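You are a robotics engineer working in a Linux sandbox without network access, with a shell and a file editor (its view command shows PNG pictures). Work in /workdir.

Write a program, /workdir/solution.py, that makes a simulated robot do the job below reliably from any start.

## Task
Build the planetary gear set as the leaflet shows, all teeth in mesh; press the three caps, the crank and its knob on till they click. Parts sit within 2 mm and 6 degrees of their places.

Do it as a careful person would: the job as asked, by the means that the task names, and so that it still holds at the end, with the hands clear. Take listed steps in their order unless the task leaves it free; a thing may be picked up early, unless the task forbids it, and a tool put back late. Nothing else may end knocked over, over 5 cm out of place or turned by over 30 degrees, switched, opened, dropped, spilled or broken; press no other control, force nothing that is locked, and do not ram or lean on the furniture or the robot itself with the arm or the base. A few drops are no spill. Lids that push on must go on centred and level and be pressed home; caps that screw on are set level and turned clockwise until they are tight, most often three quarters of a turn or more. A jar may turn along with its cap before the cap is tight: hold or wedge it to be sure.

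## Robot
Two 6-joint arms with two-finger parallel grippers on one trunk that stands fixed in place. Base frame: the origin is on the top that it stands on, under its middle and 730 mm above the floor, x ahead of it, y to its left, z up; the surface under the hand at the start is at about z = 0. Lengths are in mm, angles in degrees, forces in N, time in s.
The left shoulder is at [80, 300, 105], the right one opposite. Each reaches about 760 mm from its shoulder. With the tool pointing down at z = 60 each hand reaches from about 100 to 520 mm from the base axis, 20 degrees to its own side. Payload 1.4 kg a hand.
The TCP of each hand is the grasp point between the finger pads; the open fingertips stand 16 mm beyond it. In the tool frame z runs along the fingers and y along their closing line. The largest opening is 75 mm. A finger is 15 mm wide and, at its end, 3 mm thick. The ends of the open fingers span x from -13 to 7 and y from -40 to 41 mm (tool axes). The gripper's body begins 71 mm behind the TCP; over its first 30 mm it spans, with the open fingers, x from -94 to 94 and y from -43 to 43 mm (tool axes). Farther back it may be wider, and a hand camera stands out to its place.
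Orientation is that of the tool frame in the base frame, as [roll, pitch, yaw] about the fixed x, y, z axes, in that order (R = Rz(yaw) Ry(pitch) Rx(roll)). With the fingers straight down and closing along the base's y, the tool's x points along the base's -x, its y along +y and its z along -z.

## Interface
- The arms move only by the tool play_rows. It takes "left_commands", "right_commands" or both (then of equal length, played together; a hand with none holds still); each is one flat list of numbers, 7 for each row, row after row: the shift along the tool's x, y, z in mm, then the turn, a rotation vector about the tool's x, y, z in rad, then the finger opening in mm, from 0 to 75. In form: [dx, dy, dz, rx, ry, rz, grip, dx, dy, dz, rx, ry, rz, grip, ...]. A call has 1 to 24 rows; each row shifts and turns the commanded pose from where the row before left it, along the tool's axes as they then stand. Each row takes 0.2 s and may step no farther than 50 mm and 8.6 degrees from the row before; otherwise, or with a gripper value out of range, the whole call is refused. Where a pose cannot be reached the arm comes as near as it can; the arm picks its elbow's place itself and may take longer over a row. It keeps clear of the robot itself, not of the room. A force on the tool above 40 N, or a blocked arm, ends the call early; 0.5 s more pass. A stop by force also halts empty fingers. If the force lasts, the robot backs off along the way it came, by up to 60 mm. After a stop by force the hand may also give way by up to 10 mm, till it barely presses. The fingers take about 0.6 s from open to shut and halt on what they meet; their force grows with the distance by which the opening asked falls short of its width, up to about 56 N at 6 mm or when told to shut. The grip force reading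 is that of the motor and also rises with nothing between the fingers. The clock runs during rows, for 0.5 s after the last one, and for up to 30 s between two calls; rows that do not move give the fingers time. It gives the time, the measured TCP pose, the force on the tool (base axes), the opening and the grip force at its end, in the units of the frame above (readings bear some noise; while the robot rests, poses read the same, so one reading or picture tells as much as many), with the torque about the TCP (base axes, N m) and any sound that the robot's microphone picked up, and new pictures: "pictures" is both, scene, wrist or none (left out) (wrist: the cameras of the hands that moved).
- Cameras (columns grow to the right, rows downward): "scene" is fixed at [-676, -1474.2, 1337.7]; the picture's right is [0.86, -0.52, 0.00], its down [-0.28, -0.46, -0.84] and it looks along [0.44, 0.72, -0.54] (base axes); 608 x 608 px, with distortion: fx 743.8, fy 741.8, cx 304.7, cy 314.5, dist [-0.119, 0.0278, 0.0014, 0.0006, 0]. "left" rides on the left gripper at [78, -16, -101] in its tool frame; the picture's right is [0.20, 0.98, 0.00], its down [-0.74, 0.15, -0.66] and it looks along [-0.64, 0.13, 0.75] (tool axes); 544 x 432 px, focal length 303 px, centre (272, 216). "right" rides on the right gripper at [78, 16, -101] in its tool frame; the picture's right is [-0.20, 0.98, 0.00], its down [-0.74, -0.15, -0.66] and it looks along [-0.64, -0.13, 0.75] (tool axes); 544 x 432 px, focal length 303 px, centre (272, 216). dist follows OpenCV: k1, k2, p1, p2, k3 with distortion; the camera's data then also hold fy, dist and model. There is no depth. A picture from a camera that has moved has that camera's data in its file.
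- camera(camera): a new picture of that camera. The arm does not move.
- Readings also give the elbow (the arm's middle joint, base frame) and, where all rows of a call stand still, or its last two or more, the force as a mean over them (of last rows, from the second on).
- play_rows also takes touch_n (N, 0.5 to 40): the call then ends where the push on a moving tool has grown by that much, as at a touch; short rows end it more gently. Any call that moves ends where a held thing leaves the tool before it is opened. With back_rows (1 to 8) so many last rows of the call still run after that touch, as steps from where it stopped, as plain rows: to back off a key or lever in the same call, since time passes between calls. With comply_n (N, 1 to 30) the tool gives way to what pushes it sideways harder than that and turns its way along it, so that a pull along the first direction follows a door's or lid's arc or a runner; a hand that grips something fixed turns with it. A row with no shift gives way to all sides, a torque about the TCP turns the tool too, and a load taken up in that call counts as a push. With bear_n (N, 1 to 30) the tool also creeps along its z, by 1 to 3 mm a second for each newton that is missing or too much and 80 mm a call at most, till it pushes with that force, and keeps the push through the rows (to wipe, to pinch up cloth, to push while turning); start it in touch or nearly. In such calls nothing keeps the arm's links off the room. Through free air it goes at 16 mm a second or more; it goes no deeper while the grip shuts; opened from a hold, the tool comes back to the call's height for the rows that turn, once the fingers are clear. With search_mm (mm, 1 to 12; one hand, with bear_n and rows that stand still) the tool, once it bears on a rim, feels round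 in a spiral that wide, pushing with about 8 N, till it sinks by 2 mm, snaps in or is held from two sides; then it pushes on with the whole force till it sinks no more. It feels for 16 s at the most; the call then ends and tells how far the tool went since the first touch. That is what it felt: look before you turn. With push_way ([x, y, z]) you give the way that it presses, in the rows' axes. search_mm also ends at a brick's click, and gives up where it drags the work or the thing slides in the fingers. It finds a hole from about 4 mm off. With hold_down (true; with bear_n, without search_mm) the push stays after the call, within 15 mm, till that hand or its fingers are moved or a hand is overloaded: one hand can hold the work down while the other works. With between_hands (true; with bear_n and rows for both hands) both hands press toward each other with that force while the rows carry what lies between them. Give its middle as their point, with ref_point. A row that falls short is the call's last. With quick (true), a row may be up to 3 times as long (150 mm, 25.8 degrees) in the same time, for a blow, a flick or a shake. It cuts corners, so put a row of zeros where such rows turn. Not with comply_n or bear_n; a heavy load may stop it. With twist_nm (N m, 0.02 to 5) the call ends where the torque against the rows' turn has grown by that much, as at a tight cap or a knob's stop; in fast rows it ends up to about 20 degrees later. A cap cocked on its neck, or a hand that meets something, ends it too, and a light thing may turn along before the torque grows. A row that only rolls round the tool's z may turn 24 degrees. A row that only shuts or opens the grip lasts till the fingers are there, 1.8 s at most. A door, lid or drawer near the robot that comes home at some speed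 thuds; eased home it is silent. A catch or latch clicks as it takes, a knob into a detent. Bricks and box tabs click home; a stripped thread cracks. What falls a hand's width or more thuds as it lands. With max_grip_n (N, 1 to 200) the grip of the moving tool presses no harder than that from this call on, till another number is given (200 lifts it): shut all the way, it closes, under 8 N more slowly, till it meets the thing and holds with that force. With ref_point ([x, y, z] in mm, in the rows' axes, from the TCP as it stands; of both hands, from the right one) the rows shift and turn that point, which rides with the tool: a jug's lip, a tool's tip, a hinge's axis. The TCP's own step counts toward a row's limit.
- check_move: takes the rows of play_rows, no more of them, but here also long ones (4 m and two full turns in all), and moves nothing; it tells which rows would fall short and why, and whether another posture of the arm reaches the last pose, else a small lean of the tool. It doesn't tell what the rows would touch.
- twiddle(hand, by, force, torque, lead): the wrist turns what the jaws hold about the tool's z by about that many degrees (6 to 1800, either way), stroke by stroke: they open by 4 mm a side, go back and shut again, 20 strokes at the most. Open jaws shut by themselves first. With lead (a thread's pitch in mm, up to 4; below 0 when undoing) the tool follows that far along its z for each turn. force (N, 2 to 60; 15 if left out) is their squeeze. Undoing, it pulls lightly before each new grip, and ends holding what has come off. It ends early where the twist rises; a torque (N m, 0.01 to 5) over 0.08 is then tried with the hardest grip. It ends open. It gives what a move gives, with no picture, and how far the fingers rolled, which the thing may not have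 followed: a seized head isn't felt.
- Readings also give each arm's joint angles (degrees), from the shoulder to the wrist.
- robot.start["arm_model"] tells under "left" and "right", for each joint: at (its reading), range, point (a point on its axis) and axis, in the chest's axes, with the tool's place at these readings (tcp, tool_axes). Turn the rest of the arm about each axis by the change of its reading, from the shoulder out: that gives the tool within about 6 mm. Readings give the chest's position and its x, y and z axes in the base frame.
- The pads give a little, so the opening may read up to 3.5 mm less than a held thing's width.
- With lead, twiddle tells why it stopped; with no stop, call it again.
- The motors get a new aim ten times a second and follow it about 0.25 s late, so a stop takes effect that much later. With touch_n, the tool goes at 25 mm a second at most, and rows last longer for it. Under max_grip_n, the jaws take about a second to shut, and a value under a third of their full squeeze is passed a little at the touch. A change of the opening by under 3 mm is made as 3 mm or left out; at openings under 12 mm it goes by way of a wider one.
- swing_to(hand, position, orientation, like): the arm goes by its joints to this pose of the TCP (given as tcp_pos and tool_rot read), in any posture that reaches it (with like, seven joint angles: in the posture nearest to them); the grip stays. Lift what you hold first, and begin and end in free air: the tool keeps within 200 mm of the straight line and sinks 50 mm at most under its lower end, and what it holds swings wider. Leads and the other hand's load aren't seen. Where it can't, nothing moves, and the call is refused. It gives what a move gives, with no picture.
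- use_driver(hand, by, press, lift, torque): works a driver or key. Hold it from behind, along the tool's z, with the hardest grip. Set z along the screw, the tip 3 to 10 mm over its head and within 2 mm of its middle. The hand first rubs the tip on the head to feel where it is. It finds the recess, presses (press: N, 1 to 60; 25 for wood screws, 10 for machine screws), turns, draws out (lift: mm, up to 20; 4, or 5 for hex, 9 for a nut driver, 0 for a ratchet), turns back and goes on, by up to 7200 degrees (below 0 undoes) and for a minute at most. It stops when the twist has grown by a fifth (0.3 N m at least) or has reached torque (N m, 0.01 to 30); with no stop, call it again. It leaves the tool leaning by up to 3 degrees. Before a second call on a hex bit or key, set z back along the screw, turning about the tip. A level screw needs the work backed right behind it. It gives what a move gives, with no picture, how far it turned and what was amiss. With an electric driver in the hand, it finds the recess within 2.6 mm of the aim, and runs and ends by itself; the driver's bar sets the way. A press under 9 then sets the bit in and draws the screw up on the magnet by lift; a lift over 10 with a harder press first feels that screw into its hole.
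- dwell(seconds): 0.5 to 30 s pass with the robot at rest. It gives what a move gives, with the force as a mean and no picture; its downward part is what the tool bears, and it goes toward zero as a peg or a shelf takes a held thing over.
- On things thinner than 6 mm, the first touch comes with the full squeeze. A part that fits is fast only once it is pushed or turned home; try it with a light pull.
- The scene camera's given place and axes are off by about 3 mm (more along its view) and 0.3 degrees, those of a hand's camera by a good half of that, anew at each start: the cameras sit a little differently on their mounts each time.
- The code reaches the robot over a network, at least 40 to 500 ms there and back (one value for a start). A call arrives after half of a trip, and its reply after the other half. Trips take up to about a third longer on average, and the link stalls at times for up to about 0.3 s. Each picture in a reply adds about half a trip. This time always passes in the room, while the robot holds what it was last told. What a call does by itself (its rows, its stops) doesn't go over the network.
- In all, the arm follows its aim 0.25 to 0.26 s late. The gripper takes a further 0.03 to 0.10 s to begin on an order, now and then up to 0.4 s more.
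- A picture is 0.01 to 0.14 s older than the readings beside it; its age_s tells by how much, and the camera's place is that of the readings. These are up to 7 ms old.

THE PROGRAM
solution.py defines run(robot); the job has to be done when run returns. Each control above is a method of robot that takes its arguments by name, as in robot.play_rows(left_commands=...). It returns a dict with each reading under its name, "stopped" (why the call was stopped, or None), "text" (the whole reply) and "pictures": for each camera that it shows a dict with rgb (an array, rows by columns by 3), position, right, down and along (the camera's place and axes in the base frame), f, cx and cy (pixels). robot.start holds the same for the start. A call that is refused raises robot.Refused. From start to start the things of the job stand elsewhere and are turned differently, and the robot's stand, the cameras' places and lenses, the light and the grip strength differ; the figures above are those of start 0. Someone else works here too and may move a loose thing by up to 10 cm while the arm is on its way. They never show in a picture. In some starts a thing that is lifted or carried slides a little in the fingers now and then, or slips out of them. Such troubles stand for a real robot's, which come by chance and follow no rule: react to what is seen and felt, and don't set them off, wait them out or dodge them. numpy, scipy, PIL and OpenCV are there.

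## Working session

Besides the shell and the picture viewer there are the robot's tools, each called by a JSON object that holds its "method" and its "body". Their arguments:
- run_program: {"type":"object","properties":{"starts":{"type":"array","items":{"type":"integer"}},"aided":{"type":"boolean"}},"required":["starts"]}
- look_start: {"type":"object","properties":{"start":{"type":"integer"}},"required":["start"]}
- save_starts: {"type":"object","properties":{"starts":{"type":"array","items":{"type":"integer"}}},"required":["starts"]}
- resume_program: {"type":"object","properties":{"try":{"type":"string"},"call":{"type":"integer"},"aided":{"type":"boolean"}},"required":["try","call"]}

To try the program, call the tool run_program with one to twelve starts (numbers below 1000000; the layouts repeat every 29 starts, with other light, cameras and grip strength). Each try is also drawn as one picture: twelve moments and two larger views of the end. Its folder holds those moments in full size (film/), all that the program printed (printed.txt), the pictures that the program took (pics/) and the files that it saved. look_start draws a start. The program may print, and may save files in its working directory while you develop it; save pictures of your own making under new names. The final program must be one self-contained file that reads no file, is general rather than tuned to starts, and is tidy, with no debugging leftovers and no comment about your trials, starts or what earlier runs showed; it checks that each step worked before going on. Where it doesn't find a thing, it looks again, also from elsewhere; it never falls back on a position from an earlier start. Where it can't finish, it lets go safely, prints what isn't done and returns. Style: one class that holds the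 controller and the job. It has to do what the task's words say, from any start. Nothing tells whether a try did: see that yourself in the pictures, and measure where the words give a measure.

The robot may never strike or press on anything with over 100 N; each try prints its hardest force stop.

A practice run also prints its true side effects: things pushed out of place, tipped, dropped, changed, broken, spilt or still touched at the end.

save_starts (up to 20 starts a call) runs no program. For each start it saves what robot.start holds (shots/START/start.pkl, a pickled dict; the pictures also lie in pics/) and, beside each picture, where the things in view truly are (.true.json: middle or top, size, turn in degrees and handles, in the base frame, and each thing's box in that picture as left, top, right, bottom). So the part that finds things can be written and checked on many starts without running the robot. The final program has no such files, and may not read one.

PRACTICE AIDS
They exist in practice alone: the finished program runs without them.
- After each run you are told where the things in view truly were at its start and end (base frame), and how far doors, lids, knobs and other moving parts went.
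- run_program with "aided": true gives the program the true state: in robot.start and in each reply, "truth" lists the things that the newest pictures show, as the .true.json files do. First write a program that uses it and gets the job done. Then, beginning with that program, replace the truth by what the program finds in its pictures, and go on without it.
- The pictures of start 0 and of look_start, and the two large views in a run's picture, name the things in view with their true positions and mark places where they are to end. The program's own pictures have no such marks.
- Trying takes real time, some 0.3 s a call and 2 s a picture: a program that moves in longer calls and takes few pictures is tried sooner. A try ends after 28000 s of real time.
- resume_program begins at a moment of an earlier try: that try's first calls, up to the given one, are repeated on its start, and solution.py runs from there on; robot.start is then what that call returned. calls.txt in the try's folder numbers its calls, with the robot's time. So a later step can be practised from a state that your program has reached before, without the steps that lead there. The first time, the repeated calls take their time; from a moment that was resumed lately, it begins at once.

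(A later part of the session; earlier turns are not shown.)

```bash
cd /workdir && cat src/c_vis.py && cat dev.py && cat f4.py
```

```text
# ---------------------------------------------------------------- pictures


def balanced(rgb, white):
    """The picture as floats, with the colour cast of a neutral reference taken out."""
    return rgb.astype(np.float32) * (white.mean() / white).astype(np.float32)


def likeness(view, colour):
    """For each pixel, from 0 to 1, how much it looks like the named colour."""
    if colour not in view.maps:
        red, green, blue = cv2.split(cv2.GaussianBlur(view.image, (0, 0), 0.7))
        top = np.maximum(np.maximum(red, green), blue) + 8
        low = np.minimum(np.minimum(red, green), blue)
        light = (red + green + blue) / 3 / view.grey
        neutral = ramp(np.maximum(np.maximum(red - blue, (green - red) * 0.9), (blue - red) * 0.7) / top, 0.3, 0.1)
        rules = {
            "yellow": lambda: ramp((np.minimum(red, green) - blue) / top, 0.26, 0.5),
            "red": lambda: ramp(np.minimum(red - 2 * green + blue, red - blue) / top, 0.25, 0.5),
            "blue": lambda: ramp((blue - np.maximum(green, red)) / top, 0.17, 0.36),
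            "green": lambda: ramp((green - np.maximum(red, blue)) / top, 0.24, 0.42),
            "orange": lambda: (ramp((red - blue) / top, 0.52, 0.72) * ramp(green / top, 0.72, 0.62)
                               * ramp((green - blue) / top, 0.04, 0.14)),
            "grey": lambda: neutral * ramp(light, 0.1, 0.25),
            "white": lambda: neutral * (0.6 * ramp(light, 0.35, 0.7) + 0.4 * ramp(light, 1.1, 1.7)),
            "black": lambda: ramp(light, 1.15, 0.55) * ramp((top - 8 - low) / (top + 12), 0.3, 0.14),
            "mat": lambda: ramp(np.minimum((green - red) / 2, green - blue) / top, 0.0, 0.1),
            "wood": lambda: ramp(np.minimum(red - green, red - blue) / top, 0.06, 0.16),
        }
        view.maps[colour] = rules[colour]().astype(np.float32)
    return view.maps[colour]


def pixels(view, points):
    """Where points, given in the camera's own axes, show in its picture."""
    flat = points[..., :2] / np.maximum(points[..., 2:], 5.0)
    if view.dist is not None:
        k1, k2, p1, p2, k3 = view.dist
        x, y = flat[..., 0], flat[..., 1]
        square = np.minimum(x * x + y * y, 1.0)
        gain = 1 + square * (k1 + square * (k2 + square * k3))
        flat = np.stack([x * gain + 2 * p1 * x * y + p2 * (square + 2 * x * x),
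                         y * gain + 2 * p2 * x * y + p1 * (square + 2 * y * y)], -1)
    return flat * view.focal + view.centre


def project(view, points):
    return pixels(view, apply(inverse(view.pose), points))


def ground_point(view, pixel, height):
    """Where the line of sight through a pixel comes down to that height."""
    flat = (np.asarray(pixel, float) - view.centre) / view.focal
    if view.dist is not None:
        flat = cv2.undistortPoints(flat.reshape(1, 1, 2), np.eye(3), view.dist).ravel()
    ray = view.pose[:3, :3] @ np.r_[flat, 1]
    return view.pose[:3, 3] + ray * (height - view.pose[2, 3]) / min(ray[2], -0.02)


def sample(image, places, outside=0.0):
    places = np.asarray(places, np.float32)
    if places.ndim == 2:
        return sample(image, places[:, None], outside)[:, 0]
    return cv2.remap(image, places[..., 0], places[..., 1], cv2.INTER_LINEAR, borderValue=outside)


def cover(view, shape, place):
    """The mask of the pixels that a solid covers."""
    mask = np.zeros(view.image.shape[:2], np.uint8)
    local = inverse(view.pose) @ place
    front = np.sum((inverse(local)[:3, 3] - shape.quads[:, 0]) * shape.facing, axis=1) > 0

    def corners(points):
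        return np.round(np.clip(pixels(view, apply(local, points)), -2000, 2000) * 16).astype(np.int32)

    for quad in corners(shape.quads[front]):
        cv2.fillConvexPoly(mask, quad, 1, shift=4)
    for lid in shape.lids:
        cv2.fillPoly(mask, [corners(loop) for loop in lid], 1, shift=4)
    return mask


def outline(view, shape, place, hidden):
    """The visible outline of a solid: its points (own axes), their pixels and outward normals."""
    local = inverse(view.pose) @ place
    sight = inverse(local)[:3, 3] - shape.points
    rim = np.sum(sight * shape.left, axis=1) * np.sum(sight * shape.right, axis=1) < 0
    points = shape.points[rim]
    spots = pixels(view, apply(local, points))
    along = unit(pixels(view, apply(local, points + 0.1 * shape.along[rim])) - spots)
    normals = np.c_[along[:, 1], -along[:, 0]]
    outward = pixels(view, apply(local, points + 0.1 * (shape.left + shape.right)[rim])) - spots
    normals *= np.where(np.sum(normals * outward, axis=1) < 0, -1, 1)[:, None]
    mask = cover(view, shape, place).astype(np.float32)
    keep = sample(mask, spots + 2.0 * normals) < 0.3
    for step in (-2.5, 2.5):
        keep &= sample(hidden, spots + step * normals, 1.0) < 0.1
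    return points[keep], spots[keep], normals[keep]


def contrast(view, colour, spots, normals):
    """How clearly the colour ends at each outline point."""
    looks = likeness(view, colour)
    return sample(looks, spots - 1.8 * normals) - sample(looks, spots + 1.8 * normals)


def find_edges(view, colour, spots, normals, reach, hidden):
    """Along each normal: how far off the colour's edge lies, in pixels, and how far to trust that."""
    steps = np.arange(-reach - 1.5, reach + 1.6, 0.5)
    lines = spots[:, None] + steps[None, :, None] * normals[:, None]
    profile = sample(likeness(view, colour), lines)
    drop = (profile[:, :-6] - profile[:, 6:]) * (sample(hidden, lines[:, 3:-3], 1.0) < 0.1)
    steps = steps[3:-3]
    best = np.argmax(drop * (1 - 0.5 * (steps / reach) ** 2), axis=1)
    weights = np.maximum(drop, 0) * (np.abs(steps - steps[best, None]) <= 1.5)
    found = weights @ steps / (weights.sum(axis=1) + 1e-6)
    return found, ramp(drop[np.arange(len(best)), best], 0.1, 0.4)


def refine_edges(view, spots, normals, found):
    """Moves each edge to where the pixels are half way between the colours on its two sides."""
    steps = np.linspace(-2.2, 2.2, 11)
    for _ in range(2):
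        lines = spots[:, None] + (found[:, None] + steps)[..., None] * normals[:, None]
        shades = sample(view.image, lines)
        shades = shades - shades[:, -1:]
        span = shades[:, 0]
        span = span - 0.7 * span.mean(axis=1, keepdims=True)
        share = np.einsum("nsc,nc->ns", shades, span)
        share = np.clip(share / (share[:, :1] + 1e-6), -0.2, 1.2)
        found = found + np.clip((share.sum(axis=1) - 5.5) * 0.44, -0.8, 0.8)
    return found


def match(view, shape, colour, place, slack, hidden, reaches=(6, 4, 2.5, 2, 2), axes=np.eye(3), expected=None):
    """Fits a solid's pose to the edges in the picture.

    slack holds the spread of the pose about the expected one: three shifts and three turns, along
    the given axes. The result has the pose, the share of the outline that agrees with it, and what
    the picture alone tells: its information matrix and the pull that is left.
    """
    expected = place if expected is None else expected
    frame = np.kron(np.eye(2), axes)
    prior = frame @ np.diag(1 / np.square(slack)) @ frame.T
    camera = inverse(view.pose)
    for reach in reaches:
        points, spots, normals = outline(view, shape, place, hidden)
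        if len(points) < 8:
            return None
        found, trust = find_edges(view, colour, spots, normals, reach, hidden)
        if reach <= 2:
            found = refine_edges(view, spots, normals, found)
        world = apply(place, points)
        local = apply(camera, world)
        pull = view.focal * normals
        gradient = np.c_[pull, -np.sum(pull * local[:, :2], axis=1) / local[:, 2]] / local[:, 2:] @ camera[:3, :3]
        # The last unknown is a blur that moves the whole outline outward.
        slopes = np.c_[gradient, np.radians(np.cross(world - place[:3, 3], gradient)), np.ones(len(points))]
        noise, step = max(0.3, reach / 7), np.zeros(7)
        worth = trust * min(1.0, 40 / len(points)) / noise ** 2
        for softness in (4, 3, 2, 1.5, 1.5):
            weights = worth / (1 + ((found - slopes @ step) / (softness * noise)) ** 2) ** 2
            normal, right = slopes.T * weights @ slopes, slopes.T * weights @ found
            normal[6, 6] += 1 / 0.12 ** 2
            total = normal + np.pad(prior, (0, 1))
            step = np.linalg.solve(total, right - np.r_[prior @ offset(place, expected), 0])
        place = nudged(place, step)
    left = right - normal @ step
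    agrees = (np.abs(found - slopes @ step) < 1.0) & (trust > 0.3)
    return Record(pose=place, share=agrees.mean(), count=int(agrees.sum()), spread=np.linalg.inv(total)[:6, :6],
                  information=normal[:6, :6] - np.outer(normal[6, :6], normal[6, :6]) / normal[6, 6],
                  pull=left[:6] - normal[6, :6] * left[6] / normal[6, 6])


import pickle,glob,sys
import lib0
exec(open('/workdir/src/a_geo.py').read()); exec(open('/workdir/src/c_vis.py').read())
from scipy.optimize import least_squares
np.set_printoptions(precision=2,suppress=True,linewidth=170)
L=dict(vars(lib0)); exec(open('/workdir/lib1.py').read(),L)
def mkview(rep,h,cal=True):
    c=rep['pictures'][h]; U,_,V=np.linalg.svd(np.array([c['right'],c['down'],c['along']]).T)
    cam=pose(c['position'],U@V); tool=pose(rep[h+'_tcp_pos'],lib0.rpy(rep[h+'_tool_rot']))
    mount=inverse(tool)@cam
    if cal: tool=pose(*L['true'](h,lib0.ik(h,tool[:3,3],tool[:3,:3])))
    w=np.median(c['rgb'][398:428,180:360].reshape(-1,3),0)
    return Record(image=balanced(c['rgb'],w),rgb=c['rgb'],grey=float(np.median(c["rgb"][:200])),maps={},pose=tool@mount,tool=tool,mount=mount,focal=np.array([c['f']]*2),centre=np.array([c['cx']-.5,c['cy']-.5]),dist=None,h=h,opening=rep[h+'_opening'])
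def views(run):
    out={}
    for e in pickle.load(open(f'/workdir/runs/{run}/log.pkl','rb')):
        for h in e['rep'].get('pictures',{}):
            k=e['tag']+'_'+h[0]
            while k in out: k+='+'
            out[k]=mkview(e['rep'],h); out[k].rep=e['rep']
    return out
def overlay(v,items,size=420,box=None,gam=.75):
    S=[outline(v,sh,pl,hid) for sh,pl,hid in items]; u=np.vstack([s[1] for s in S])
    lo,hi=(u.min(0),u.max(0)) if box is None else np.array(box).reshape(2,2); c=(lo+hi)/2; k=size/((hi-lo).max()+16)
    M=np.array([[k,0,size/2-k*c[0]],[0,k,size/2-k*c[1]]]); im=cv2.warpAffine((255*(v.rgb[...,::-1]/255.)**gam).astype('u1'),M,(size,size),flags=cv2.INTER_CUBIC)
    for p in u@M[:,:2].T+M[:,2]: cv2.circle(im,(int(p[0]*8),int(p[1]*8)),8,(255,0,255),-1,cv2.LINE_AA,3)
    return im
def sheet(ims,cols=4,name='/workdir/v/a.png'):
    ims=list(ims)
    while len(ims)%cols: ims.append(ims[0]*0)
    cv2.imwrite(name,np.vstack([np.hstack(ims[i:i+cols]) for i in range(0,len(ims),cols)]))
def fitshape(make,par,data,colour,sig=1.0,its=(3,2,2,2),slack=(3,3,1,1,1,6),bias=None):
    "data: list of [view,pose,hidden]; fits shape parameters and poses together"
    names=list(par); x0=np.array([par[k] for k in names],float); x=x0.copy(); P0=[d[1].copy() for d in data]
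    sg=np.array([sig.get(k,1) if isinstance(sig,dict) else sig for k in names])
    mk=lambda x:make(Record(**dict(zip(names,x))))
    for reach in its:
        sh=mk(x); obs=[]
        for d in data:
            pts,sp,nr=outline(d[0],sh,d[1],d[2]); f,t=find_edges(d[0],colour,sp,nr,reach,d[2])
            if reach<=2: f=refine_edges(d[0],sp,nr,f)
            obs.append((pts,sp+f[:,None]*nr,nr,t))
        from scipy.spatial import cKDTree
        J=[]
        for i in range(len(x)):
            s2=mk(x+1e-4*np.eye(len(x))[i]); dd,ii=cKDTree(sh.points).query(np.vstack([o[0] for o in obs]))
            J.append((s2.points[ii]-sh.points[ii])/1e-4 if len(s2.points)==len(sh.points) else np.zeros((len(ii),3)))
        J=np.array(J); cuts=np.cumsum([0]+[len(o[0]) for o in obs])
        def res(y):
            D=np.tensordot(y[:len(x)],J,1); r=[]
            for k,(d,o) in enumerate(zip(data,obs)):
                pl=nudged(d[1],y[len(x)+6*k:len(x)+6*k+6])
                e=((project(d[0],apply(pl,o[0]+D[cuts[k]:cuts[k+1]]))-o[1])*o[2]).sum(1)/max(.4,reach/5)
                r+= [np.sign(e)*np.sqrt(np.log1p(e*e))*o[3]*.7,offset(pl,P0[k])/slack]
            return np.concatenate(r+[(x+y[:len(x)]-x0)/sg])
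        y=least_squares(res,np.zeros(len(x)+6*len(data)),max_nfev=25).x
        for k,d in enumerate(data): d[1]=nudged(d[1],y[len(x)+6*k:len(x)+6*k+6])
        x=x+y[:len(x)]
    print({k:round(float(v),2) for k,v in zip(names,x)}); return mk(x)
from f3 import *
ims=[]
G=dict(r0=12,r2=17,w0=2.1,w1=1.6,w2=.75,k=.6,c=1.1,h=10.6)
sg=dict(k=.2,w0=.4,w1=.4,w2=.3,h=.5,r2=.15,zt=.1,R=.02)
def gear(p,z1):
    full=np.array([[p.r0,-p.w0],[15,-p.w1],[p.r2,-p.w2]]); thin=full*[1,p.k]
    ring=lambda t:repeated(np.vstack([mirrored(t),[p.r0*np.array([np.cos(np.pi/12),np.sin(np.pi/12)])*1.01]]),12)
    return loft((ring(thin),0),(ring(full),p.c),(ring(full),z1-p.c),(ring(thin),z1))
sun=lambda p:solid(gear(p,p.h),lathe((p.rs,p.h-1),(p.rs,p.zs-.7),(p.rs-.7,p.zs)),loft((box(-p.a,p.a,-p.a,p.a),p.zs),(box(-p.a,p.a,-p.a,p.a),p.zt-p.ck),(box(-p.b,p.b,-p.b,p.b),p.zt)))
ims+=job('sun',sun,dict(G,rs=7,zs=33,a=4,b=2.6,ck=2.5,zt=41),'red',['crank 60 40_r','sun 10 40_r','sun 65 50_r','sun gear pre_r','base -70 40_l','crank arm pre_r'],P(307,-119,-71),sig=sg)[:1]
job('planet',lambda p:solid([gear(p,p.h),lathe((3.75,0),(3.75,p.h))],lathe((7,10),(7,12))),G,'yellow',['planet gear pre_l6','planet gear held_l6'][:1],P(340,139,7),sig=sg)
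def ring(p): return solid([loft((circle(p.R,72),0),(circle(p.R,72),p.h)),loft(*[(repeated(mirrored([[p.r0,-p.w0],[p.r1,-p.w1*k]]),36),z) for k,z in((.5,0),(1,1.2),(1,p.h-1.2),(.5,p.h))])])
job('ring',ring,dict(R=56,r0=48,w0=2.2,r1=43.2,w1=.9,h=11),'blue',['ring 20 0_l','ring -10 45_l'],P(332,255,-102),sig=sg)
def crank(p):
    arm=mirrored([[0,-p.w],[p.L-p.e,-p.w],[p.L-p.e*.3,-p.w*.8],[p.L,-p.w*.4]])
    return solid(lathe((p.R,0),(p.R,p.hh-.6),(p.R-.6,p.hh)),loft((arm,0),(arm,p.ha)),lathe((p.rp,p.ha),(p.rp,16.3),(p.rp-1,18),x=p.xp))
ims+=job('crank',crank,dict(R=10,hh=12,w=7,L=46,e=5,ha=10,rp=3,xp=38),'orange',['crank 60 40_r','crank 5 40_r','crank arm pre_r','sun gear pre_r','crank arm pre_r6'],P(245,-165,-93)@shift(-18),sig=dict(R=.05,L=.2))[:2]
def carrier(p):
    a=np.radians([45,60,75]); o=repeated(np.vstack([mirrored([[np.sqrt(p.R**2-p.w**2),-p.w],[p.L-p.e,-p.w],[p.L-p.e*.3,-p.w*.8],[p.L,-p.w*.35]]),p.R*np.c_[np.cos(a),np.sin(a)]]),3)
    return solid([loft((o,0),(o,p.h)),lathe((p.rc,0),(p.rc,p.h))]+[lathe((p.rh,0),(p.rh,p.h),x=x,y=y) for x,y in circle(p.d,3)])
ims+=job('carrier',carrier,dict(R=12.5,w=7.5,L=39,e=5,h=8,rc=7.5,rh=4,d=30),'white',['carrier -80 0_l','planet carrier pre_l6','carrier -67 35_l'],P(131,134,128)@shift(0,-8)@spin(2,90),sig=dict(d=.05,h=.2))[:2]
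ims+=job('cap',lambda p:solid(lathe((p.R-.5,0),(p.R,.5),(p.R,p.h-p.c),(p.R-p.c,p.h))),dict(R=7,h=12,c=1.5),'black',['pin cap pre_l','pin cap pre_l6'],P(257,89,0),sig=dict(R=.05))[:1]
ims+=job('knob',lambda p:solid(lathe((p.R-p.b,0),(p.R,p.b),(p.R,p.h-p.c),(p.R-p.c,p.h))),dict(R=7.5,h=20,c=2,b=.6),'green',['crank knob pre_l','knob -60 40_l','crank knob pre_l6'],P(245,46,-134,7.5)@spin(1,90)@shift(z=-10),sig=dict(R=.05))[:2]
sheet(ims,4)
```

```bash
cd /workdir && cat lib0.py lib1.py && cat f3.py && cat f2.py && cat c2.py
```

```text
import numpy as np, cv2, pickle
from scipy.spatial.transform import Rotation as Rot
def rpy(a): return Rot.from_euler('xyz',a,degrees=True).as_matrix()
def rv(v): return Rot.from_rotvec(v).as_matrix()
def Rz(d): return rv([0,0,np.radians(d)])
def Ry(d): return rv([0,np.radians(d),0])
def Rx(d): return rv([np.radians(d),0,0])
DOWN=np.diag([-1.,1,-1])
class B:
    def __init__(s,robot):
        s.r=robot; s.last=robot.start; s.cmd={}; s.g={}; s.log=[]
        for h in('left','right'):
            s.cmd[h]=s.pose(h); s.g[h]=s.last[h+'_opening']
            s.g[h]=min(75,s.g[h])
    def pose(s,h): return np.array(s.last[h+'_tcp_pos'],float),rpy(s.last[h+'_tool_rot'])
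    def rows(s,h,p,R,g=None,step=40,ang=7,n=1):
        p0,R0=s.cmd[h]; p=np.array(p,float)
        w=Rot.from_matrix(R0.T@R).as_rotvec()
        n=max(n,int(np.ceil(np.linalg.norm(p-p0)/step)),int(np.ceil(np.degrees(np.linalg.norm(w))/ang)))
        if g is not None: s.g[h]=g
        out=[]
        for i in range(n):
            Ri=R0@rv(w*i/n)
            out.append(list(Ri.T@(p-p0)/n)+list(w/n)+[s.g[h]])
        s.cmd[h]=(p,R)
        return out
    def play(s,h,rows,**k):
        pic=k.pop('pictures',None)
        while rows:
            a,rows=rows[:24],rows[24:]
            kk=dict(k)
            if pic and not rows: kk['pictures']=pic
            s.last=s.r.play_rows(**{h+'_commands':[float(x) for r in a for x in r]},**kk)
            if s.last['stopped']: break
        return s.last
    def go(s,h,p,R,g=None,step=40,n=1,hold=0,tag='',**k):
        rows=s.rows(h,p,R,g,step,n=n)+[[0]*6+[s.g[h]]]*hold
        s.play(h,rows,**k); s.show(h,tag)
        s.log.append(dict(h=h,cmd=s.cmd[h],rep=s.last,tag=tag))
        return s.last
    def show(s,h,tag=''):
        p,R=s.pose(h); pc,Rc=s.cmd[h]; L=s.last
        if getattr(s,'verbose',0): print(tag,h,'t',L['clock'],'p',p,'e',np.round(p-pc,1),'er',np.round(np.degrees(Rot.from_matrix(R@Rc.T).as_rotvec()),1),'F',L[h+'_wrist_force'],'o',L[h+'_opening'],L[h+'_grip_force'],'q',L[h+'_joint angles'],L['stopped'] or '')
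    def save(s,n='log.pkl'): pickle.dump(s.log,open(n,'wb'))
SIDE={'left':1,'right':-1}
LO=np.array([-148,-88,2,-88,2,-118.]);HI=np.array([173,118,175,88,178,118.])
def fk(h,q):
    s=SIDE[h]
    R=Rz(-s*q[0]); p=np.array([60,300.*s,105])+R@[20,0,0]
    R=R@Ry(q[1]); p=p+R@[0,0,264]
    R=R@Ry(q[2]-90); p=p+R@[245,0,60]
    R=R@Ry(q[3]-90); p=p+R@[0,0,-74]
    R=R@Rx(s*(q[4]-90))@Rz(s*q[5])
    return p+R@[-44,0,-166.3],R@DOWN
def ik(h,p,R):
    s=SIDE[h]
    W=np.array(p)+R@[-44,0,-166.3]-[60,300*s,105]
    az=np.degrees(np.arctan2(W[1],W[0])); A=Rz(-az)@R@DOWN
    a,b,c=Rot.from_matrix(A).as_euler('YXZ',degrees=True)
    J=Rz(-az)@W+Ry(a)@[0,0,74]-[20,0,0]
    L=np.hypot(J[0],J[2]); F=np.hypot(245,60)
    cs=(L*L-264**2-F*F)/(2*264*F)
    if abs(cs)>1: return None
    e=np.arccos(cs)
    q2=np.degrees(np.arctan2(J[0],J[2])-np.arctan2(F*np.sin(e),264+F*cs))
    q3=np.degrees(e+np.arctan2(60,245))
    return np.array([-s*az,q2,q3,a+180-q2-q3,90+s*b,s*c])
def margin(h,p,R):
    q=ik(h,p,R)
    if q is None: return -99
    return min((q-LO).min(),(HI-q).min(),q[2]-28)
def joints(r,h): return np.array(r[h+'_joint angles'])[[0,1,3,4,5,6]]
def jgo(b,h,p,R,g=None,tag='',hold=1,**k):
    "joint-space path"
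    q0=ik(h,*b.cmd[h]);q1=ik(h,p,R)
    n=int(max(1,np.ceil(np.abs(q1-q0).max()/5)))
    rows=[]
    for i in range(1,n+1): rows+=b.rows(h,*fk(h,q0+(q1-q0)*i/n),g)
    b.play(h,rows+[[0]*6+[b.g[h]]]*hold,**k); b.show(h,tag)
    b.log.append(dict(h=h,cmd=b.cmd[h],rep=b.last,tag=tag))
def frames(h,q):
    s=SIDE[h];P=[];A=[]
    p=np.array([60,300.*s,105]);P.append(p);A.append([0,0,-s])
    R=Rz(-s*q[0]); p=p+R@[20,0,0];P.append(p);A.append(R[:,1])
    R=R@Ry(q[1]); p=p+R@[0,0,264];P.append(p);A.append(R[:,1])
    R=R@Ry(q[2]-90); p=p+R@[245,0,60];P.append(p);A.append(R[:,1])
    R=R@Ry(q[3]-90); p=p+R@[0,0,-74];P.append(p);A.append(s*R[:,0])
    R=R@Rx(s*(q[4]-90))@Rz(s*q[5]);P.append(p);A.append(s*R[:,2])
    return np.array(P),np.array(A),p+R@[-44,0,-166.3],R@DOWN
def grav(h,q):
    P,A,p,R=frames(h,q)
    com=[(1.47,(P[1]+P[2])/2,1),(.98,(P[2]+P[3])/2,2),(.47,(P[3]+P[4])/2,3),(.4,P[4],4),(.9,p+R@[-35,0,-100],5)]
    return np.array([sum(m*np.cross(c-P[j],[0,0,-9.81e-3])@A[j] for m,c,k in com if k>=j) for j in range(6)])
CAL={'left' : [-0.266, -0.719, 0.292, 1.061, -0.18, -1.397, -0.0, 0.035, -0.004, 0.736, -0.268, 0.002, 4.378, -2.047, -6.787] ,
'right' : [1.492, -0.584, 0.923, 3.047, 0.511, 2.661, 0.0, 0.008, 0.048, 0.159, -0.049, 0.002, 23.321, -6.221, -5.252] ,
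}

def true(h,q):
    x=np.array(CAL[h]); p,R=fk(h,q+x[:6]+x[6:12]*grav(h,q)); return p+x[12:],R
def nominal(h,p,R):
    x=np.array(CAL[h]); q=ik(h,p-x[12:],R); return fk(h,q-x[:6]-x[6:12]*grav(h,q))
def tgo(b,h,p,R,g=None,j=False,fix=0,**k):
    p,R=nominal(h,np.array(p,float),R)
    if j: jgo(b,h,p,R,g,**k)
    else: b.go(h,p,R,g,hold=1,**k)
    for i in range(fix):
        e=p-b.pose(h)[0]; b.go(h,b.cmd[h][0]+e,R,hold=1)
    if b.last['stopped'] or 'reach' in b.last['text']:
        print('!!',k.get('tag'),b.last['text'].split('\n')[0],b.last['stopped']); b.cmd[h]=b.pose(h)
def cloud(h,p,R):
    s=SIDE[h]
    P=[[0,0,5,12],[-10,0,-25,25],[-25,0,-55,40],[-44,35,-85,35],[-44,-35,-85,35],[-44,0,-120,45],[-44,0,-170,50],[92,-19*s,-117,22],[50,-10*s,-120,15],[10,0,-120,15]]
    P=np.array(P,float); return p+P[:,:3]@R.T,P[:,3]
from dev import *
def fingers(o):
    lv=[(-71,-60,9,24),(-44.5,-47,7.7,19.3),(-13,-26.8,7,6.9),(8,-11.8,6.8,3.5),(12.2,-7,7.5,2),(15,-4.7,5.2,1.7)]
    return solid(*[loft(*[(box(b,x,*sorted([s*o/2,s*(o/2+t)])),z) for z,b,x,t in lv]) for s in(1,-1)],spacing=2)
V={**{k+'6':v for k,v in views('006_start1').items()},**views('007_start1'),**{k+'4':v for k,v in views('005_start1').items()}}
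def hid(v):
    m=cv2.dilate(cover(v,fingers(v.opening),v.tool),np.ones((7,7),'u1')).astype('f4'); m[330:]=1; return m
def P(x,y,yaw,z=0): return shift(x,y,z)@spin(2,yaw)
def gear(p,z1):
    full=np.array([[p.r0,-p.w0],[14.4,-p.w1],[p.r2,-p.w2]]); thin=full*[1,p.k]
    ring=lambda t:repeated(np.vstack([mirrored(t),[p.r0*np.array([np.cos(np.pi/12),np.sin(np.pi/12)])*1.01]]),12)
    return loft((ring(thin),0),(ring(full),p.c),(ring(full),z1-p.c),(ring(thin),z1))
G=dict(r0=11.3,r2=16.8,w0=1.7,w1=1.4,w2=.6,k=.4,c=1.5,h=11)
def start(v,sh,col,pl,period):
    h=hid(v);best=None
    for a in np.arange(0,period,period/4 if period<40 else 5) if period else [0]:
        r=match(v,sh,col,pl@spin(2,a),(6,6,5,1,1,5),h,(20,14,9,6,4,2.5,2,2))
        if r and (best is None or r.share>best.share): best=r
    return [v,best.pose,h],best.share
def job(name,make,par,col,keys,pl,period=0,sig=1.,auto=False):
    sh=make(Record(**par)); data=[]
    for k in keys:
        d,s=start(V[k],sh,col,pl,period); data.append(d)
    sh=fitshape(make,par,data,col,sig=sig,slack=(4,4,4,1,1,6))
    for k,d in zip(keys,data):
        r=match(d[0],sh,col,d[1],(4,4,4,1,1,5),d[2],(2,2)); print('   ',k[:14],round(r.share,2),r.count,d[1][:3,3],round(heading(d[1]),1),round(tilt(d[1]),1))
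    return [overlay(d[0],[(sh,d[1],d[2])],360) for d in data[:3]]
if __name__=='__main__':
    ims=[]
    ims+=job('planet',lambda p:solid([gear(p,p.h),lathe((3.75,0),(3.75,p.h))],lathe((7,10),(7,12))),G,'yellow',['planet gear pre_l6','base -20 20_l'][:1]+['cal_l++4','ring 20 0_l'][:0],P(340,139,7),30,sig=dict(k=.2,w0=.4,w1=.4,w2=.3,h=.3))
    sun=lambda p:solid(gear(p,p.h),lathe((p.rs,p.h-1),(p.rs,p.zs-.7),(p.rs-.7,p.zs)),loft((box(-p.a,p.a,-p.a,p.a),p.zs),(box(-p.a,p.a,-p.a,p.a),p.zt-p.ck),(box(-p.b,p.b,-p.b,p.b),p.zt)))
    ims+=job('sun',sun,dict(G,rs=7,zs=33,a=4,b=3,ck=2,zt=41),'red',['sun 10 40_r','sun 65 50_r','crank 60 40_r','sun gear pre_r','sun gear pre_r6'],P(307,-119,-71),sig=dict(k=.2,w0=.4,w1=.4,w2=.3,zt=.3))
    ring=lambda p:solid([lathe((p.R,0),(p.R,11)) if 0 else loft((circle(p.R,72),0),(circle(p.R,72),11)),loft(*[(repeated(mirrored([[p.r0,-p.w0],[p.r1,-p.w1*k]]),36),z) for k,z in((.4,0),(1,1.5),(1,9.5),(.4,11))])])
    ims+=job('ring',ring,dict(R=56,r0=46,w0=2.6,r1=41,w1=.7),'blue',['ring 20 0_l','ring -10 45_l'],P(332,255,-102),10)
    sheet(ims,3)
from dev import *
def make(p,o):
    lv=[(-44.5,-45,p.xa,p.ta),(-13,p.b1,p.x1,p.t1),(8,p.b2,p.x2,p.t2),(12.2,p.b3,p.x3,p.t3),(p.z4,p.b4,p.x4,p.t3-.3)]
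    return solid(*[loft(*[(box(b,x,*sorted([s*o/2,s*(o/2+t)])),z) for z,b,x,t in lv]) for s in(1,-1)],spacing=2)
par=dict(xa=9,ta=20,b1=-22,x1=8.5,t1=7,b2=-7.7,x2=8.3,t2=3.2,b3=-4.7,x3=6.5,t3=2.6,z4=14.3,b4=-2,x4=3.5)
data=[];hid=np.zeros((432,544),'f4');hid[290:]=1
for s in range(0,29,2):
    st=pickle.load(open(f'shots/{s}/start.pkl','rb'))
    for h in('left','right'):
        v=mkview(st,h,False); v.grey=float(np.median(v.image[398:428,180:360])); v.pose=v.mount.copy(); v.pose[:3,3]=[77.8,-16*lib0.SIDE[h],-101.6]; data.append([v,np.eye(4),hid])
print([round(d[0].grey) for d in data])
sh=fitshape(lambda p:make(p,75),par,data,'black',its=(6,4,2.5,2,2),sig=2,slack=(1,1,1,.15,.15,.15))
O=np.array([offset(d[1],np.eye(4)) for d in data]); print(O.mean(0),O.std(0))
sheet([overlay(d[0],[(sh,d[1],hid)],box=b) for d in data[:2] for b in((130,140,250,260),(310,140,430,260))])
from trk0 import *
D=pickle.load(open('cal.pkl','rb'))
def frames(h,q):
    s=SIDE[h];P=[];A=[]
    p=np.array([60,300.*s,105]);P.append(p);A.append([0,0,-s])
    R=Rz(-s*q[0]); p=p+R@[20,0,0];P.append(p);A.append(R[:,1])
    R=R@Ry(q[1]); p=p+R@[0,0,264];P.append(p);A.append(R[:,1])
    R=R@Ry(q[2]-90); p=p+R@[245,0,60];P.append(p);A.append(R[:,1])
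    R=R@Ry(q[3]-90); p=p+R@[0,0,-74];P.append(p);A.append(s*R[:,0])
    R=R@Rx(s*(q[4]-90))@Rz(s*q[5]);P.append(p);A.append(s*R[:,2])
    return np.array(P),np.array(A),p+R@[-44,0,-166.3],R@DOWN
def grav(h,q):
    P,A,p,R=frames(h,q)
    com=[(1.47,(P[1]+P[2])/2,1),(.98,(P[2]+P[3])/2,2),(.47,(P[3]+P[4])/2,3),(.4,P[4],4),(.9,p+R@[-35,0,-100],5)]
    return np.array([sum(m*np.cross(c-P[j],[0,0,-9.81e-3])@A[j] for m,c,k in com if k>=j) for j in range(6)])
for run in sorted({d['run'] for d in D}):
  for h in('left','right'):
    S=[d for d in D if d['run']==run and d['h']==h]
    G=np.array([grav(h,d['q']) for d in S]); Q=np.array([d['q'] for d in S]); dirs=np.sign(np.diff(np.vstack([[0,26,76,80,90,0],Q]),axis=0))
    def model(x,i):
        d=S[i]; p,R=fk(h,d['q']+x[:6]+x[6:12]*G[i]+x[12:18]*dirs[i]); B=rv(np.radians(x[18:21])); o=np.array([60,300*SIDE[h],0])
        R=B@R; p=B@(p-o)+o+x[21:24]; p=p+R@x[24:27]; return p,R@rv(np.radians(x[27:30]))
    for nm,sg in (('off',[3]*6+[0]*12+[0]*3+[.5,.5,0]+[1]*3+[.15]*3),('+grav',[3]*6+[.5]*6+[0]*6+[0]*3+[.5,.5,0]+[1]*3+[.15]*3),('+back',[3]*6+[.5]*6+[.5]*6+[0]*3+[.5,.5,0]+[1]*3+[.15]*3),('+tool',[3]*6+[.5]*6+[.5]*6+[0]*3+[.5,.5,0]+[1]*3+[3]*3),('+mount',[3]*6+[.5]*6+[.5]*6+[2]*3+[5,5,5]+[1]*3+[.15]*3)):
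        sg=np.array(sg,float)
        def f(y):
            r=[]
            for i,d in enumerate(S):
                p,R=model(y*sg,i); dR=R@d['R'].T; c=np.array(d['t']['centre'])*[1,1,0]
                r.append(np.r_[dR@(c-d['p'])+p-c,np.degrees(Rot.from_matrix(dR).as_rotvec())])
            return np.array(r)
        sol=least_squares(lambda y:np.r_[(f(y)/[.3,.3,.3,.2,.2,.1]).ravel(),y],np.zeros(30),loss='soft_l1')
        x=sol.x*sg
        print(run,h,nm,f(sol.x).std(0), x if nm in('+back','+mount') else '')
print(G.mean(0),G.std(0))
```

```bash
cd /workdir && sed -i "s/\['crank 60 40_r','sun 10 40_r','sun 65 50_r','sun gear pre_r','base -70 40_l','crank arm pre_r'\]/['crank 60 40_r','sun 10 40_r','sun 65 50_r','sun gear pre_r']/" f4.py && time timeout 500 python f4.py 2>&1 | tail -40
```

```text
{'r0': 12.62, 'r2': 16.94, 'w0': 2.02, 'w1': 1.77, 'w2': 0.72, 'k': 0.61, 'c': 1.1, 'h': 10.42, 'rs': 7.35, 'zs': 33.92, 'a': 3.94, 'b': 2.8, 'ck': 1.91, 'zt': 40.99}
    crank 60 40_r 0.9 108 [ 309.17 -118.51   -6.33] -70.6 1.1
    sun 10 40_r 1.0 71 [ 308.69 -118.88   -4.45] -71.1 0.8
    sun 65 50_r 0.67 38 [ 305.72 -119.73   -4.33] -70.4 1.1
    sun gear pre_r 0.97 129 [ 309.79 -119.28   -6.89] -70.8 0.2
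{'r0': 12.7, 'r2': 16.97, 'w0': 2.42, 'w1': 1.57, 'w2': 0.78, 'k': 0.8, 'c': 0.81, 'h': 10.57}
    planet gear pr 0.99 142 [341.07 138.03  -4.06] 7.3 0.7
{'R': 56.0, 'r0': 47.59, 'w0': 2.13, 'r1': 43.38, 'w1': 0.95, 'h': 10.49}
    ring 20 0_l 0.94 513 [331.23 256.33  -4.21] -102.0 0.6
    ring -10 45_l 0.96 292 [329.43 255.47  -5.1 ] -101.9 0.5
{'R': 9.95, 'hh': 11.3, 'w': 6.94, 'L': 46.24, 'e': 4.32, 'ha': 8.86, 'rp': 2.88, 'xp': 38.2}
    crank 60 40_r 0.34 25 [ 246.94 -150.03   -3.97] -94.7 0.6
    crank 5 40_r 0.96 87 [ 249.26 -149.22   -5.18] -91.3 2.0
    crank arm pre_ 0.96 108 [ 249.27 -149.49   -6.83] -93.2 1.7
    sun gear pre_r 0.93 27 [ 247.78 -148.8    -3.96] -85.1 0.1
    crank arm pre_ 0.98 110 [ 249.27 -149.17   -7.05] -93.3 1.7
{'R': 13.86, 'w': 7.96, 'L': 37.86, 'e': 4.9, 'h': 7.53, 'rc': 8.1, 'rh': 3.81, 'd': 30.01}
    carrier -80 0_ 0.89 242 [136.29 136.39  -2.2 ] -141.9 0.4
    planet carrier 0.88 181 [136.84 136.84  -2.03] -141.8 0.4
    carrier -67 35 0.92 123 [135.21 138.43  -2.37] -141.5 0.2
{'R': 7.01, 'h': 11.8, 'c': 1.7}
    pin cap pre_l 0.92 33 [258.97  86.79  -5.84] 1.3 0.8
    pin cap pre_l6 1.0 36 [259.16  86.74  -5.63] 0.9 0.6
{'R': 7.5, 'h': 19.94, 'c': 0.65, 'b': 2.29}
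    crank knob pre 0.94 49 [253.66  50.86   1.68] 36.3 90.4
    knob -60 40_l 0.9 47 [250.86  52.51   3.78] -124.2 89.7
    crank knob pre 0.96 50 [254.15  51.12   1.65] -124.8 89.7
real	0m14.110s
user	0m22.060s
sys	0m0.711s
```

View /workdir/start0/pics/000_scene.png

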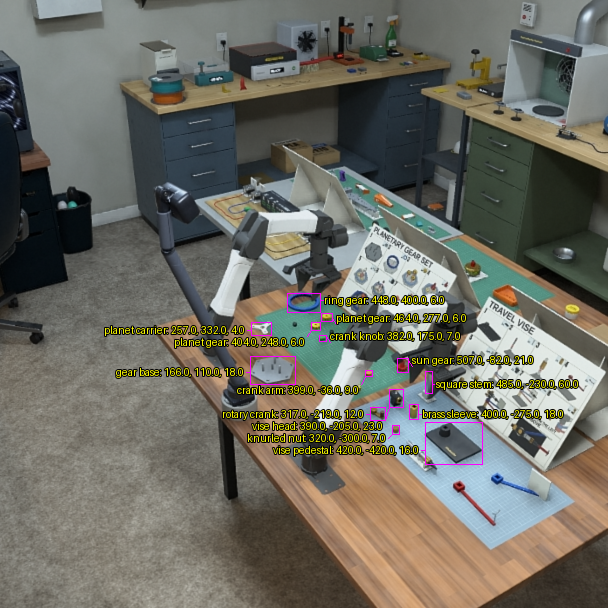

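View /workdir/v/a.png

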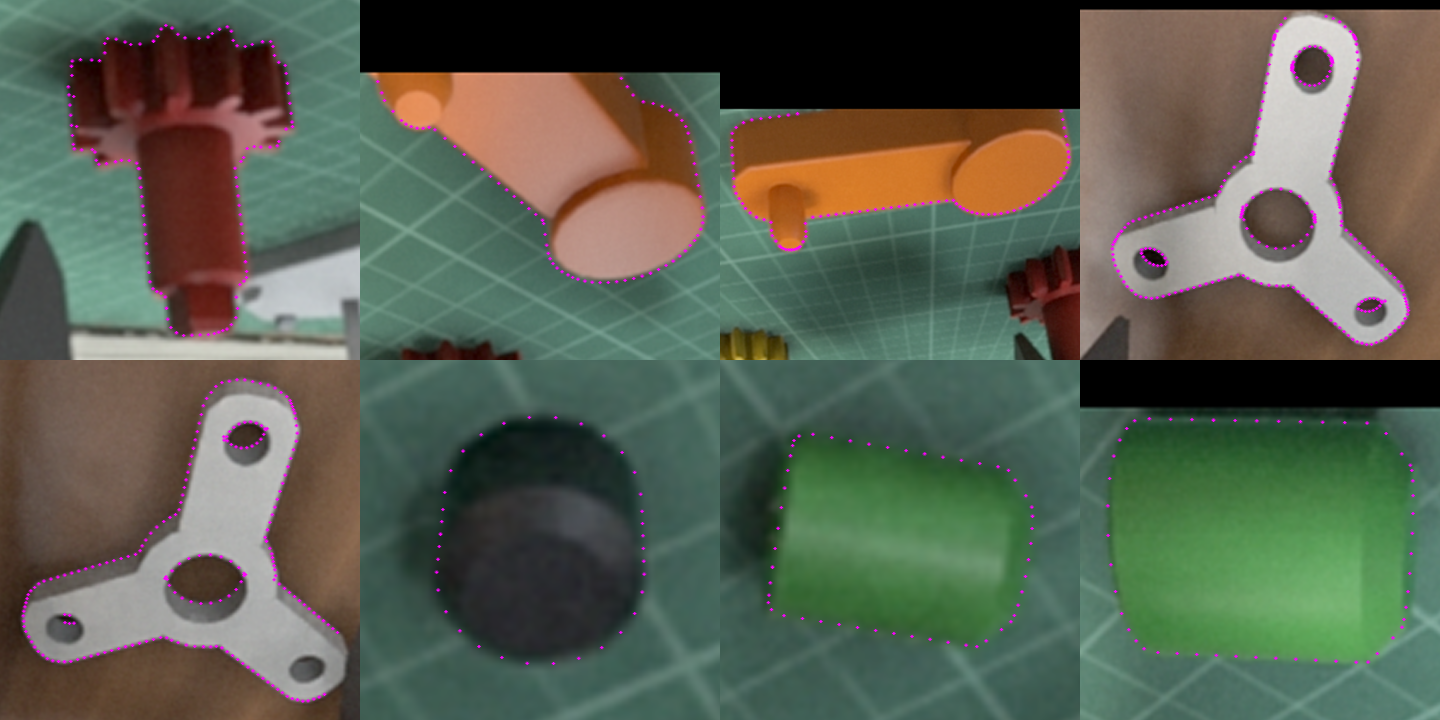

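```bash
cd /workdir && cat shots/1/pics/000_scene.true.json | head -c 5000; echo; cat tab.py; cat mont.py; ls v v/x | head -150
```

```text
{"time_s": 0.0, "things": [{"name": "gear base", "centre": [360.0, 40.0, 18.0], "size": [121.0, 140.0, 36.0], "yaw": -90.0, "tilt": 0, "foot_top_z": [0.0, 36.0], "box": [329, 308, 397, 360]}, {"name": "ring gear", "centre": [332.0, 255.0, 6.0], "size": [112.0, 112.0, 11.0], "yaw": -102.0, "tilt": 0, "foot_top_z": [0.0, 11.0], "box": [259, 265, 313, 302]}, {"name": "planet gear", "centre": [328.0, -229.0, 6.0], "size": [34.0, 34.0, 12.0], "yaw": 12.0, "tilt": 0, "foot_top_z": [0.0, 12.0], "box": [441, 417, 461, 436]}, {"name": "planet gear", "centre": [340.0, 139.0, 6.0], "size": [34.0, 34.0, 12.0], "yaw": 7.0, "tilt": 0, "foot_top_z": [0.0, 12.0], "box": [315, 303, 332, 318]}, {"name": "planet gear", "centre": [188.0, 4.0, 6.0], "size": [34.0, 34.0, 12.0], "yaw": -13.0, "tilt": 0, "foot_top_z": [0.0, 12.0], "box": [295, 375, 313, 392]}, {"name": "sun gear", "centre": [307.0, -119.0, 21.0], "size": [34.0, 34.0, 41.0], "yaw": -71.0, "tilt": 0, "foot_top_z": [0.0, 41.0], "box": [389, 379, 408, 403]}, {"name": "planet carrier", "centre": [131.0, 134.0, 4.0], "size": [70.0, 62.0, 8.0], "yaw": 128.0, "tilt": 0, "foot_top_z": [0.0, 8.0], "box": [224, 342, 259, 370]}, {"name": "pin cap", "centre": [257.0, 89.0, 6.0], "size": [14.0, 14.0, 12.0], "yaw": 140.0, "tilt": 0, "foot_top_z": [0.0, 12.0], "box": [302, 337, 309, 346]}, {"name": "pin cap", "centre": [231.0, 198.0, 6.0], "size": [14.0, 14.0, 12.0], "yaw": -76.0, "tilt": 0, "foot_top_z": [0.0, 12.0], "box": [258, 313, 265, 321]}, {"name": "pin cap", "centre": [263.0, -266.0, 6.0], "size": [14.0, 14.0, 12.0], "yaw": -4.0, "tilt": 0, "foot_top_z": [0.0, 12.0], "box": [435, 453, 444, 464]},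 {"name": "crank arm", "centre": [245.0, -165.0, 9.0], "size": [56.0, 20.0, 18.0], "yaw": -93.0, "tilt": 0, "foot_top_z": [0.0, 18.0], "box": [378, 414, 391, 429]}, {"name": "crank knob", "centre": [245.0, 46.0, 7.0], "size": [15.0, 15.0, 20.0], "yaw": -134.0, "tilt": 90, "foot_top_z": [0.0, 15.0], "box": [310, 350, 319, 363]}, {"name": "square stem", "centre": [435.0, -330.0, 60.0], "size": [10.0, 10.0, 112.0], "yaw": -90.0, "tilt": 0, "foot_top_z": [4.0, 116.0], "box": [535, 393, 554, 429]}, {"name": "vise head", "centre": [340.0, -305.0, 23.0], "size": [38.0, 22.0, 46.0], "yaw": -98.0, "tilt": 0, "foot_top_z": [0.0, 46.0], "box": [478, 430, 504, 460]}, {"name": "brass sleeve", "centre": [350.0, -375.0, 18.0], "size": [22.0, 22.0, 36.0], "yaw": -82.0, "tilt": 0, "foot_top_z": [0.0, 36.0], "box": [517, 458, 535, 482]}, {"name": "rotary crank", "centre": [267.0, -319.0, 12.0], "size": [48.0, 20.0, 24.0], "yaw": -80.0, "tilt": 0, "foot_top_z": [0.0, 24.0], "box": [450, 466, 480, 490]}]}
import json,pickle,sys,glob,os
import numpy as np
N={'gear base':'B','ring gear':'R','planet gear':'P','sun gear':'S','planet carrier':'C','pin cap':'c','crank arm':'K','crank knob':'k'}
for s in sorted(int(x) for x in os.listdir('shots')):
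    if s<15: continue
    d=pickle.load(open(f'shots/{s}/start.pkl','rb'))
    t=json.load(open(f'shots/{s}/pics/000_scene.true.json'))['things']
    print(s,' '.join(f"{N[x['name']]}({x['centre'][0]:.0f},{x['centre'][1]:.0f}"+(f",{x['yaw']:.0f}" if N[x['name']] in 'Bk' else '')+(f" T{x['tilt']}" if x['tilt'] and N[x['name']]!='k' or (N[x['name']]=='k' and x['tilt']!=90) else '')+")" for x in t if x['name'] in N))
import sys,cv2,numpy as np
# mont.py out cols scale rot files...
out,cols,sc,rot=sys.argv[1],int(sys.argv[2]),float(sys.argv[3]),int(sys.argv[4])
ims=[]
for f in sys.argv[5:]:
    crop=None
    if ':' in f: f,c=f.split(':'); crop=list(map(int,c.split(',')))
    im=cv2.imread(f)
    if crop: im=im[crop[1]:crop[3],crop[0]:crop[2]]
    if rot: im=im[::-1,::-1]
    im=cv2.resize(im,None,fx=sc,fy=sc,interpolation=cv2.INTER_CUBIC if sc>=1 else cv2.INTER_AREA)
    cv2.putText(im,f.split('/')[-1][:-4],(3,14),0,0.5,(255,0,255),1)
    ims.append(im)
H=max(i.shape[0] for i in ims);W=max(i.shape[1] for i in ims)
ims=[np.pad(i,((0,H-i.shape[0]),(0,W-i.shape[1]),(0,0))) for i in ims]
while len(ims)%cols: ims.append(ims[0]*0)
cv2.imwrite(out,np.vstack([np.hstack(ims[i:i+cols]) for i in range(0,len(ims),cols)]))
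v:
a.png
b.png
fm_left.png
fm_right.png
med_left.png
med_right.png
sc0.png
sc1.png
x

v/x:
base_20_20_l.png
base_41_50_l.png
base_70_40_l.png
carrier_67_35_l.png
carrier_80_0_l.png
crank_5_40_r.png
crank_60_40_r.png
crank_arm_0_5_0_0_85__l.png
crank_arm_1_0_0_25__l.png
crank_arm_held_r.png
crank_arm_pre_r.png
crank_knob_1_0_0_25__r.png
crank_knob_1_0_0_7__r.png
crank_knob_held_l.png
crank_knob_pre_l.png
gripper_0_1_0_1__r.png
knob_60_40_l.png
open0_l.png
open0_r.png
open25_l.png
open25_r.png
open50_l.png
open50_r.png
open75_l.png
open75_r.png
pin_cap_0_5_0_0_85__r.png
pin_cap_1_0_0_25__r.png
pin_cap_held_l.png
pin_cap_pre_l.png
planet_67_35_l.png
planet_carrier_0_5_0_0_85__r.png
planet_carrier_held_l.png
planet_carrier_pre_l.png
planet_gear_0_5_0_0_85__r.png
planet_gear_1_0_0_25__r.png
planet_gear_held_l.png
planet_gear_pre_l.png
ring_10_45_l.png
ring_20_0_l.png
sun_10_40_r.png
sun_65_50_r.png
sun_gear_0_5_0_0_85__l.png
sun_gear_1_0_0_25__l.png
sun_gear_held_r.png
sun_gear_pre_r.png
```

```bash
cd /workdir && python mont.py v/b.png 2 1.35 1 v/x/base_20_20_l.png v/x/base_41_50_l.png v/x/base_70_40_l.png v/x/ring_10_45_l.png
```

```text
(no output)
```

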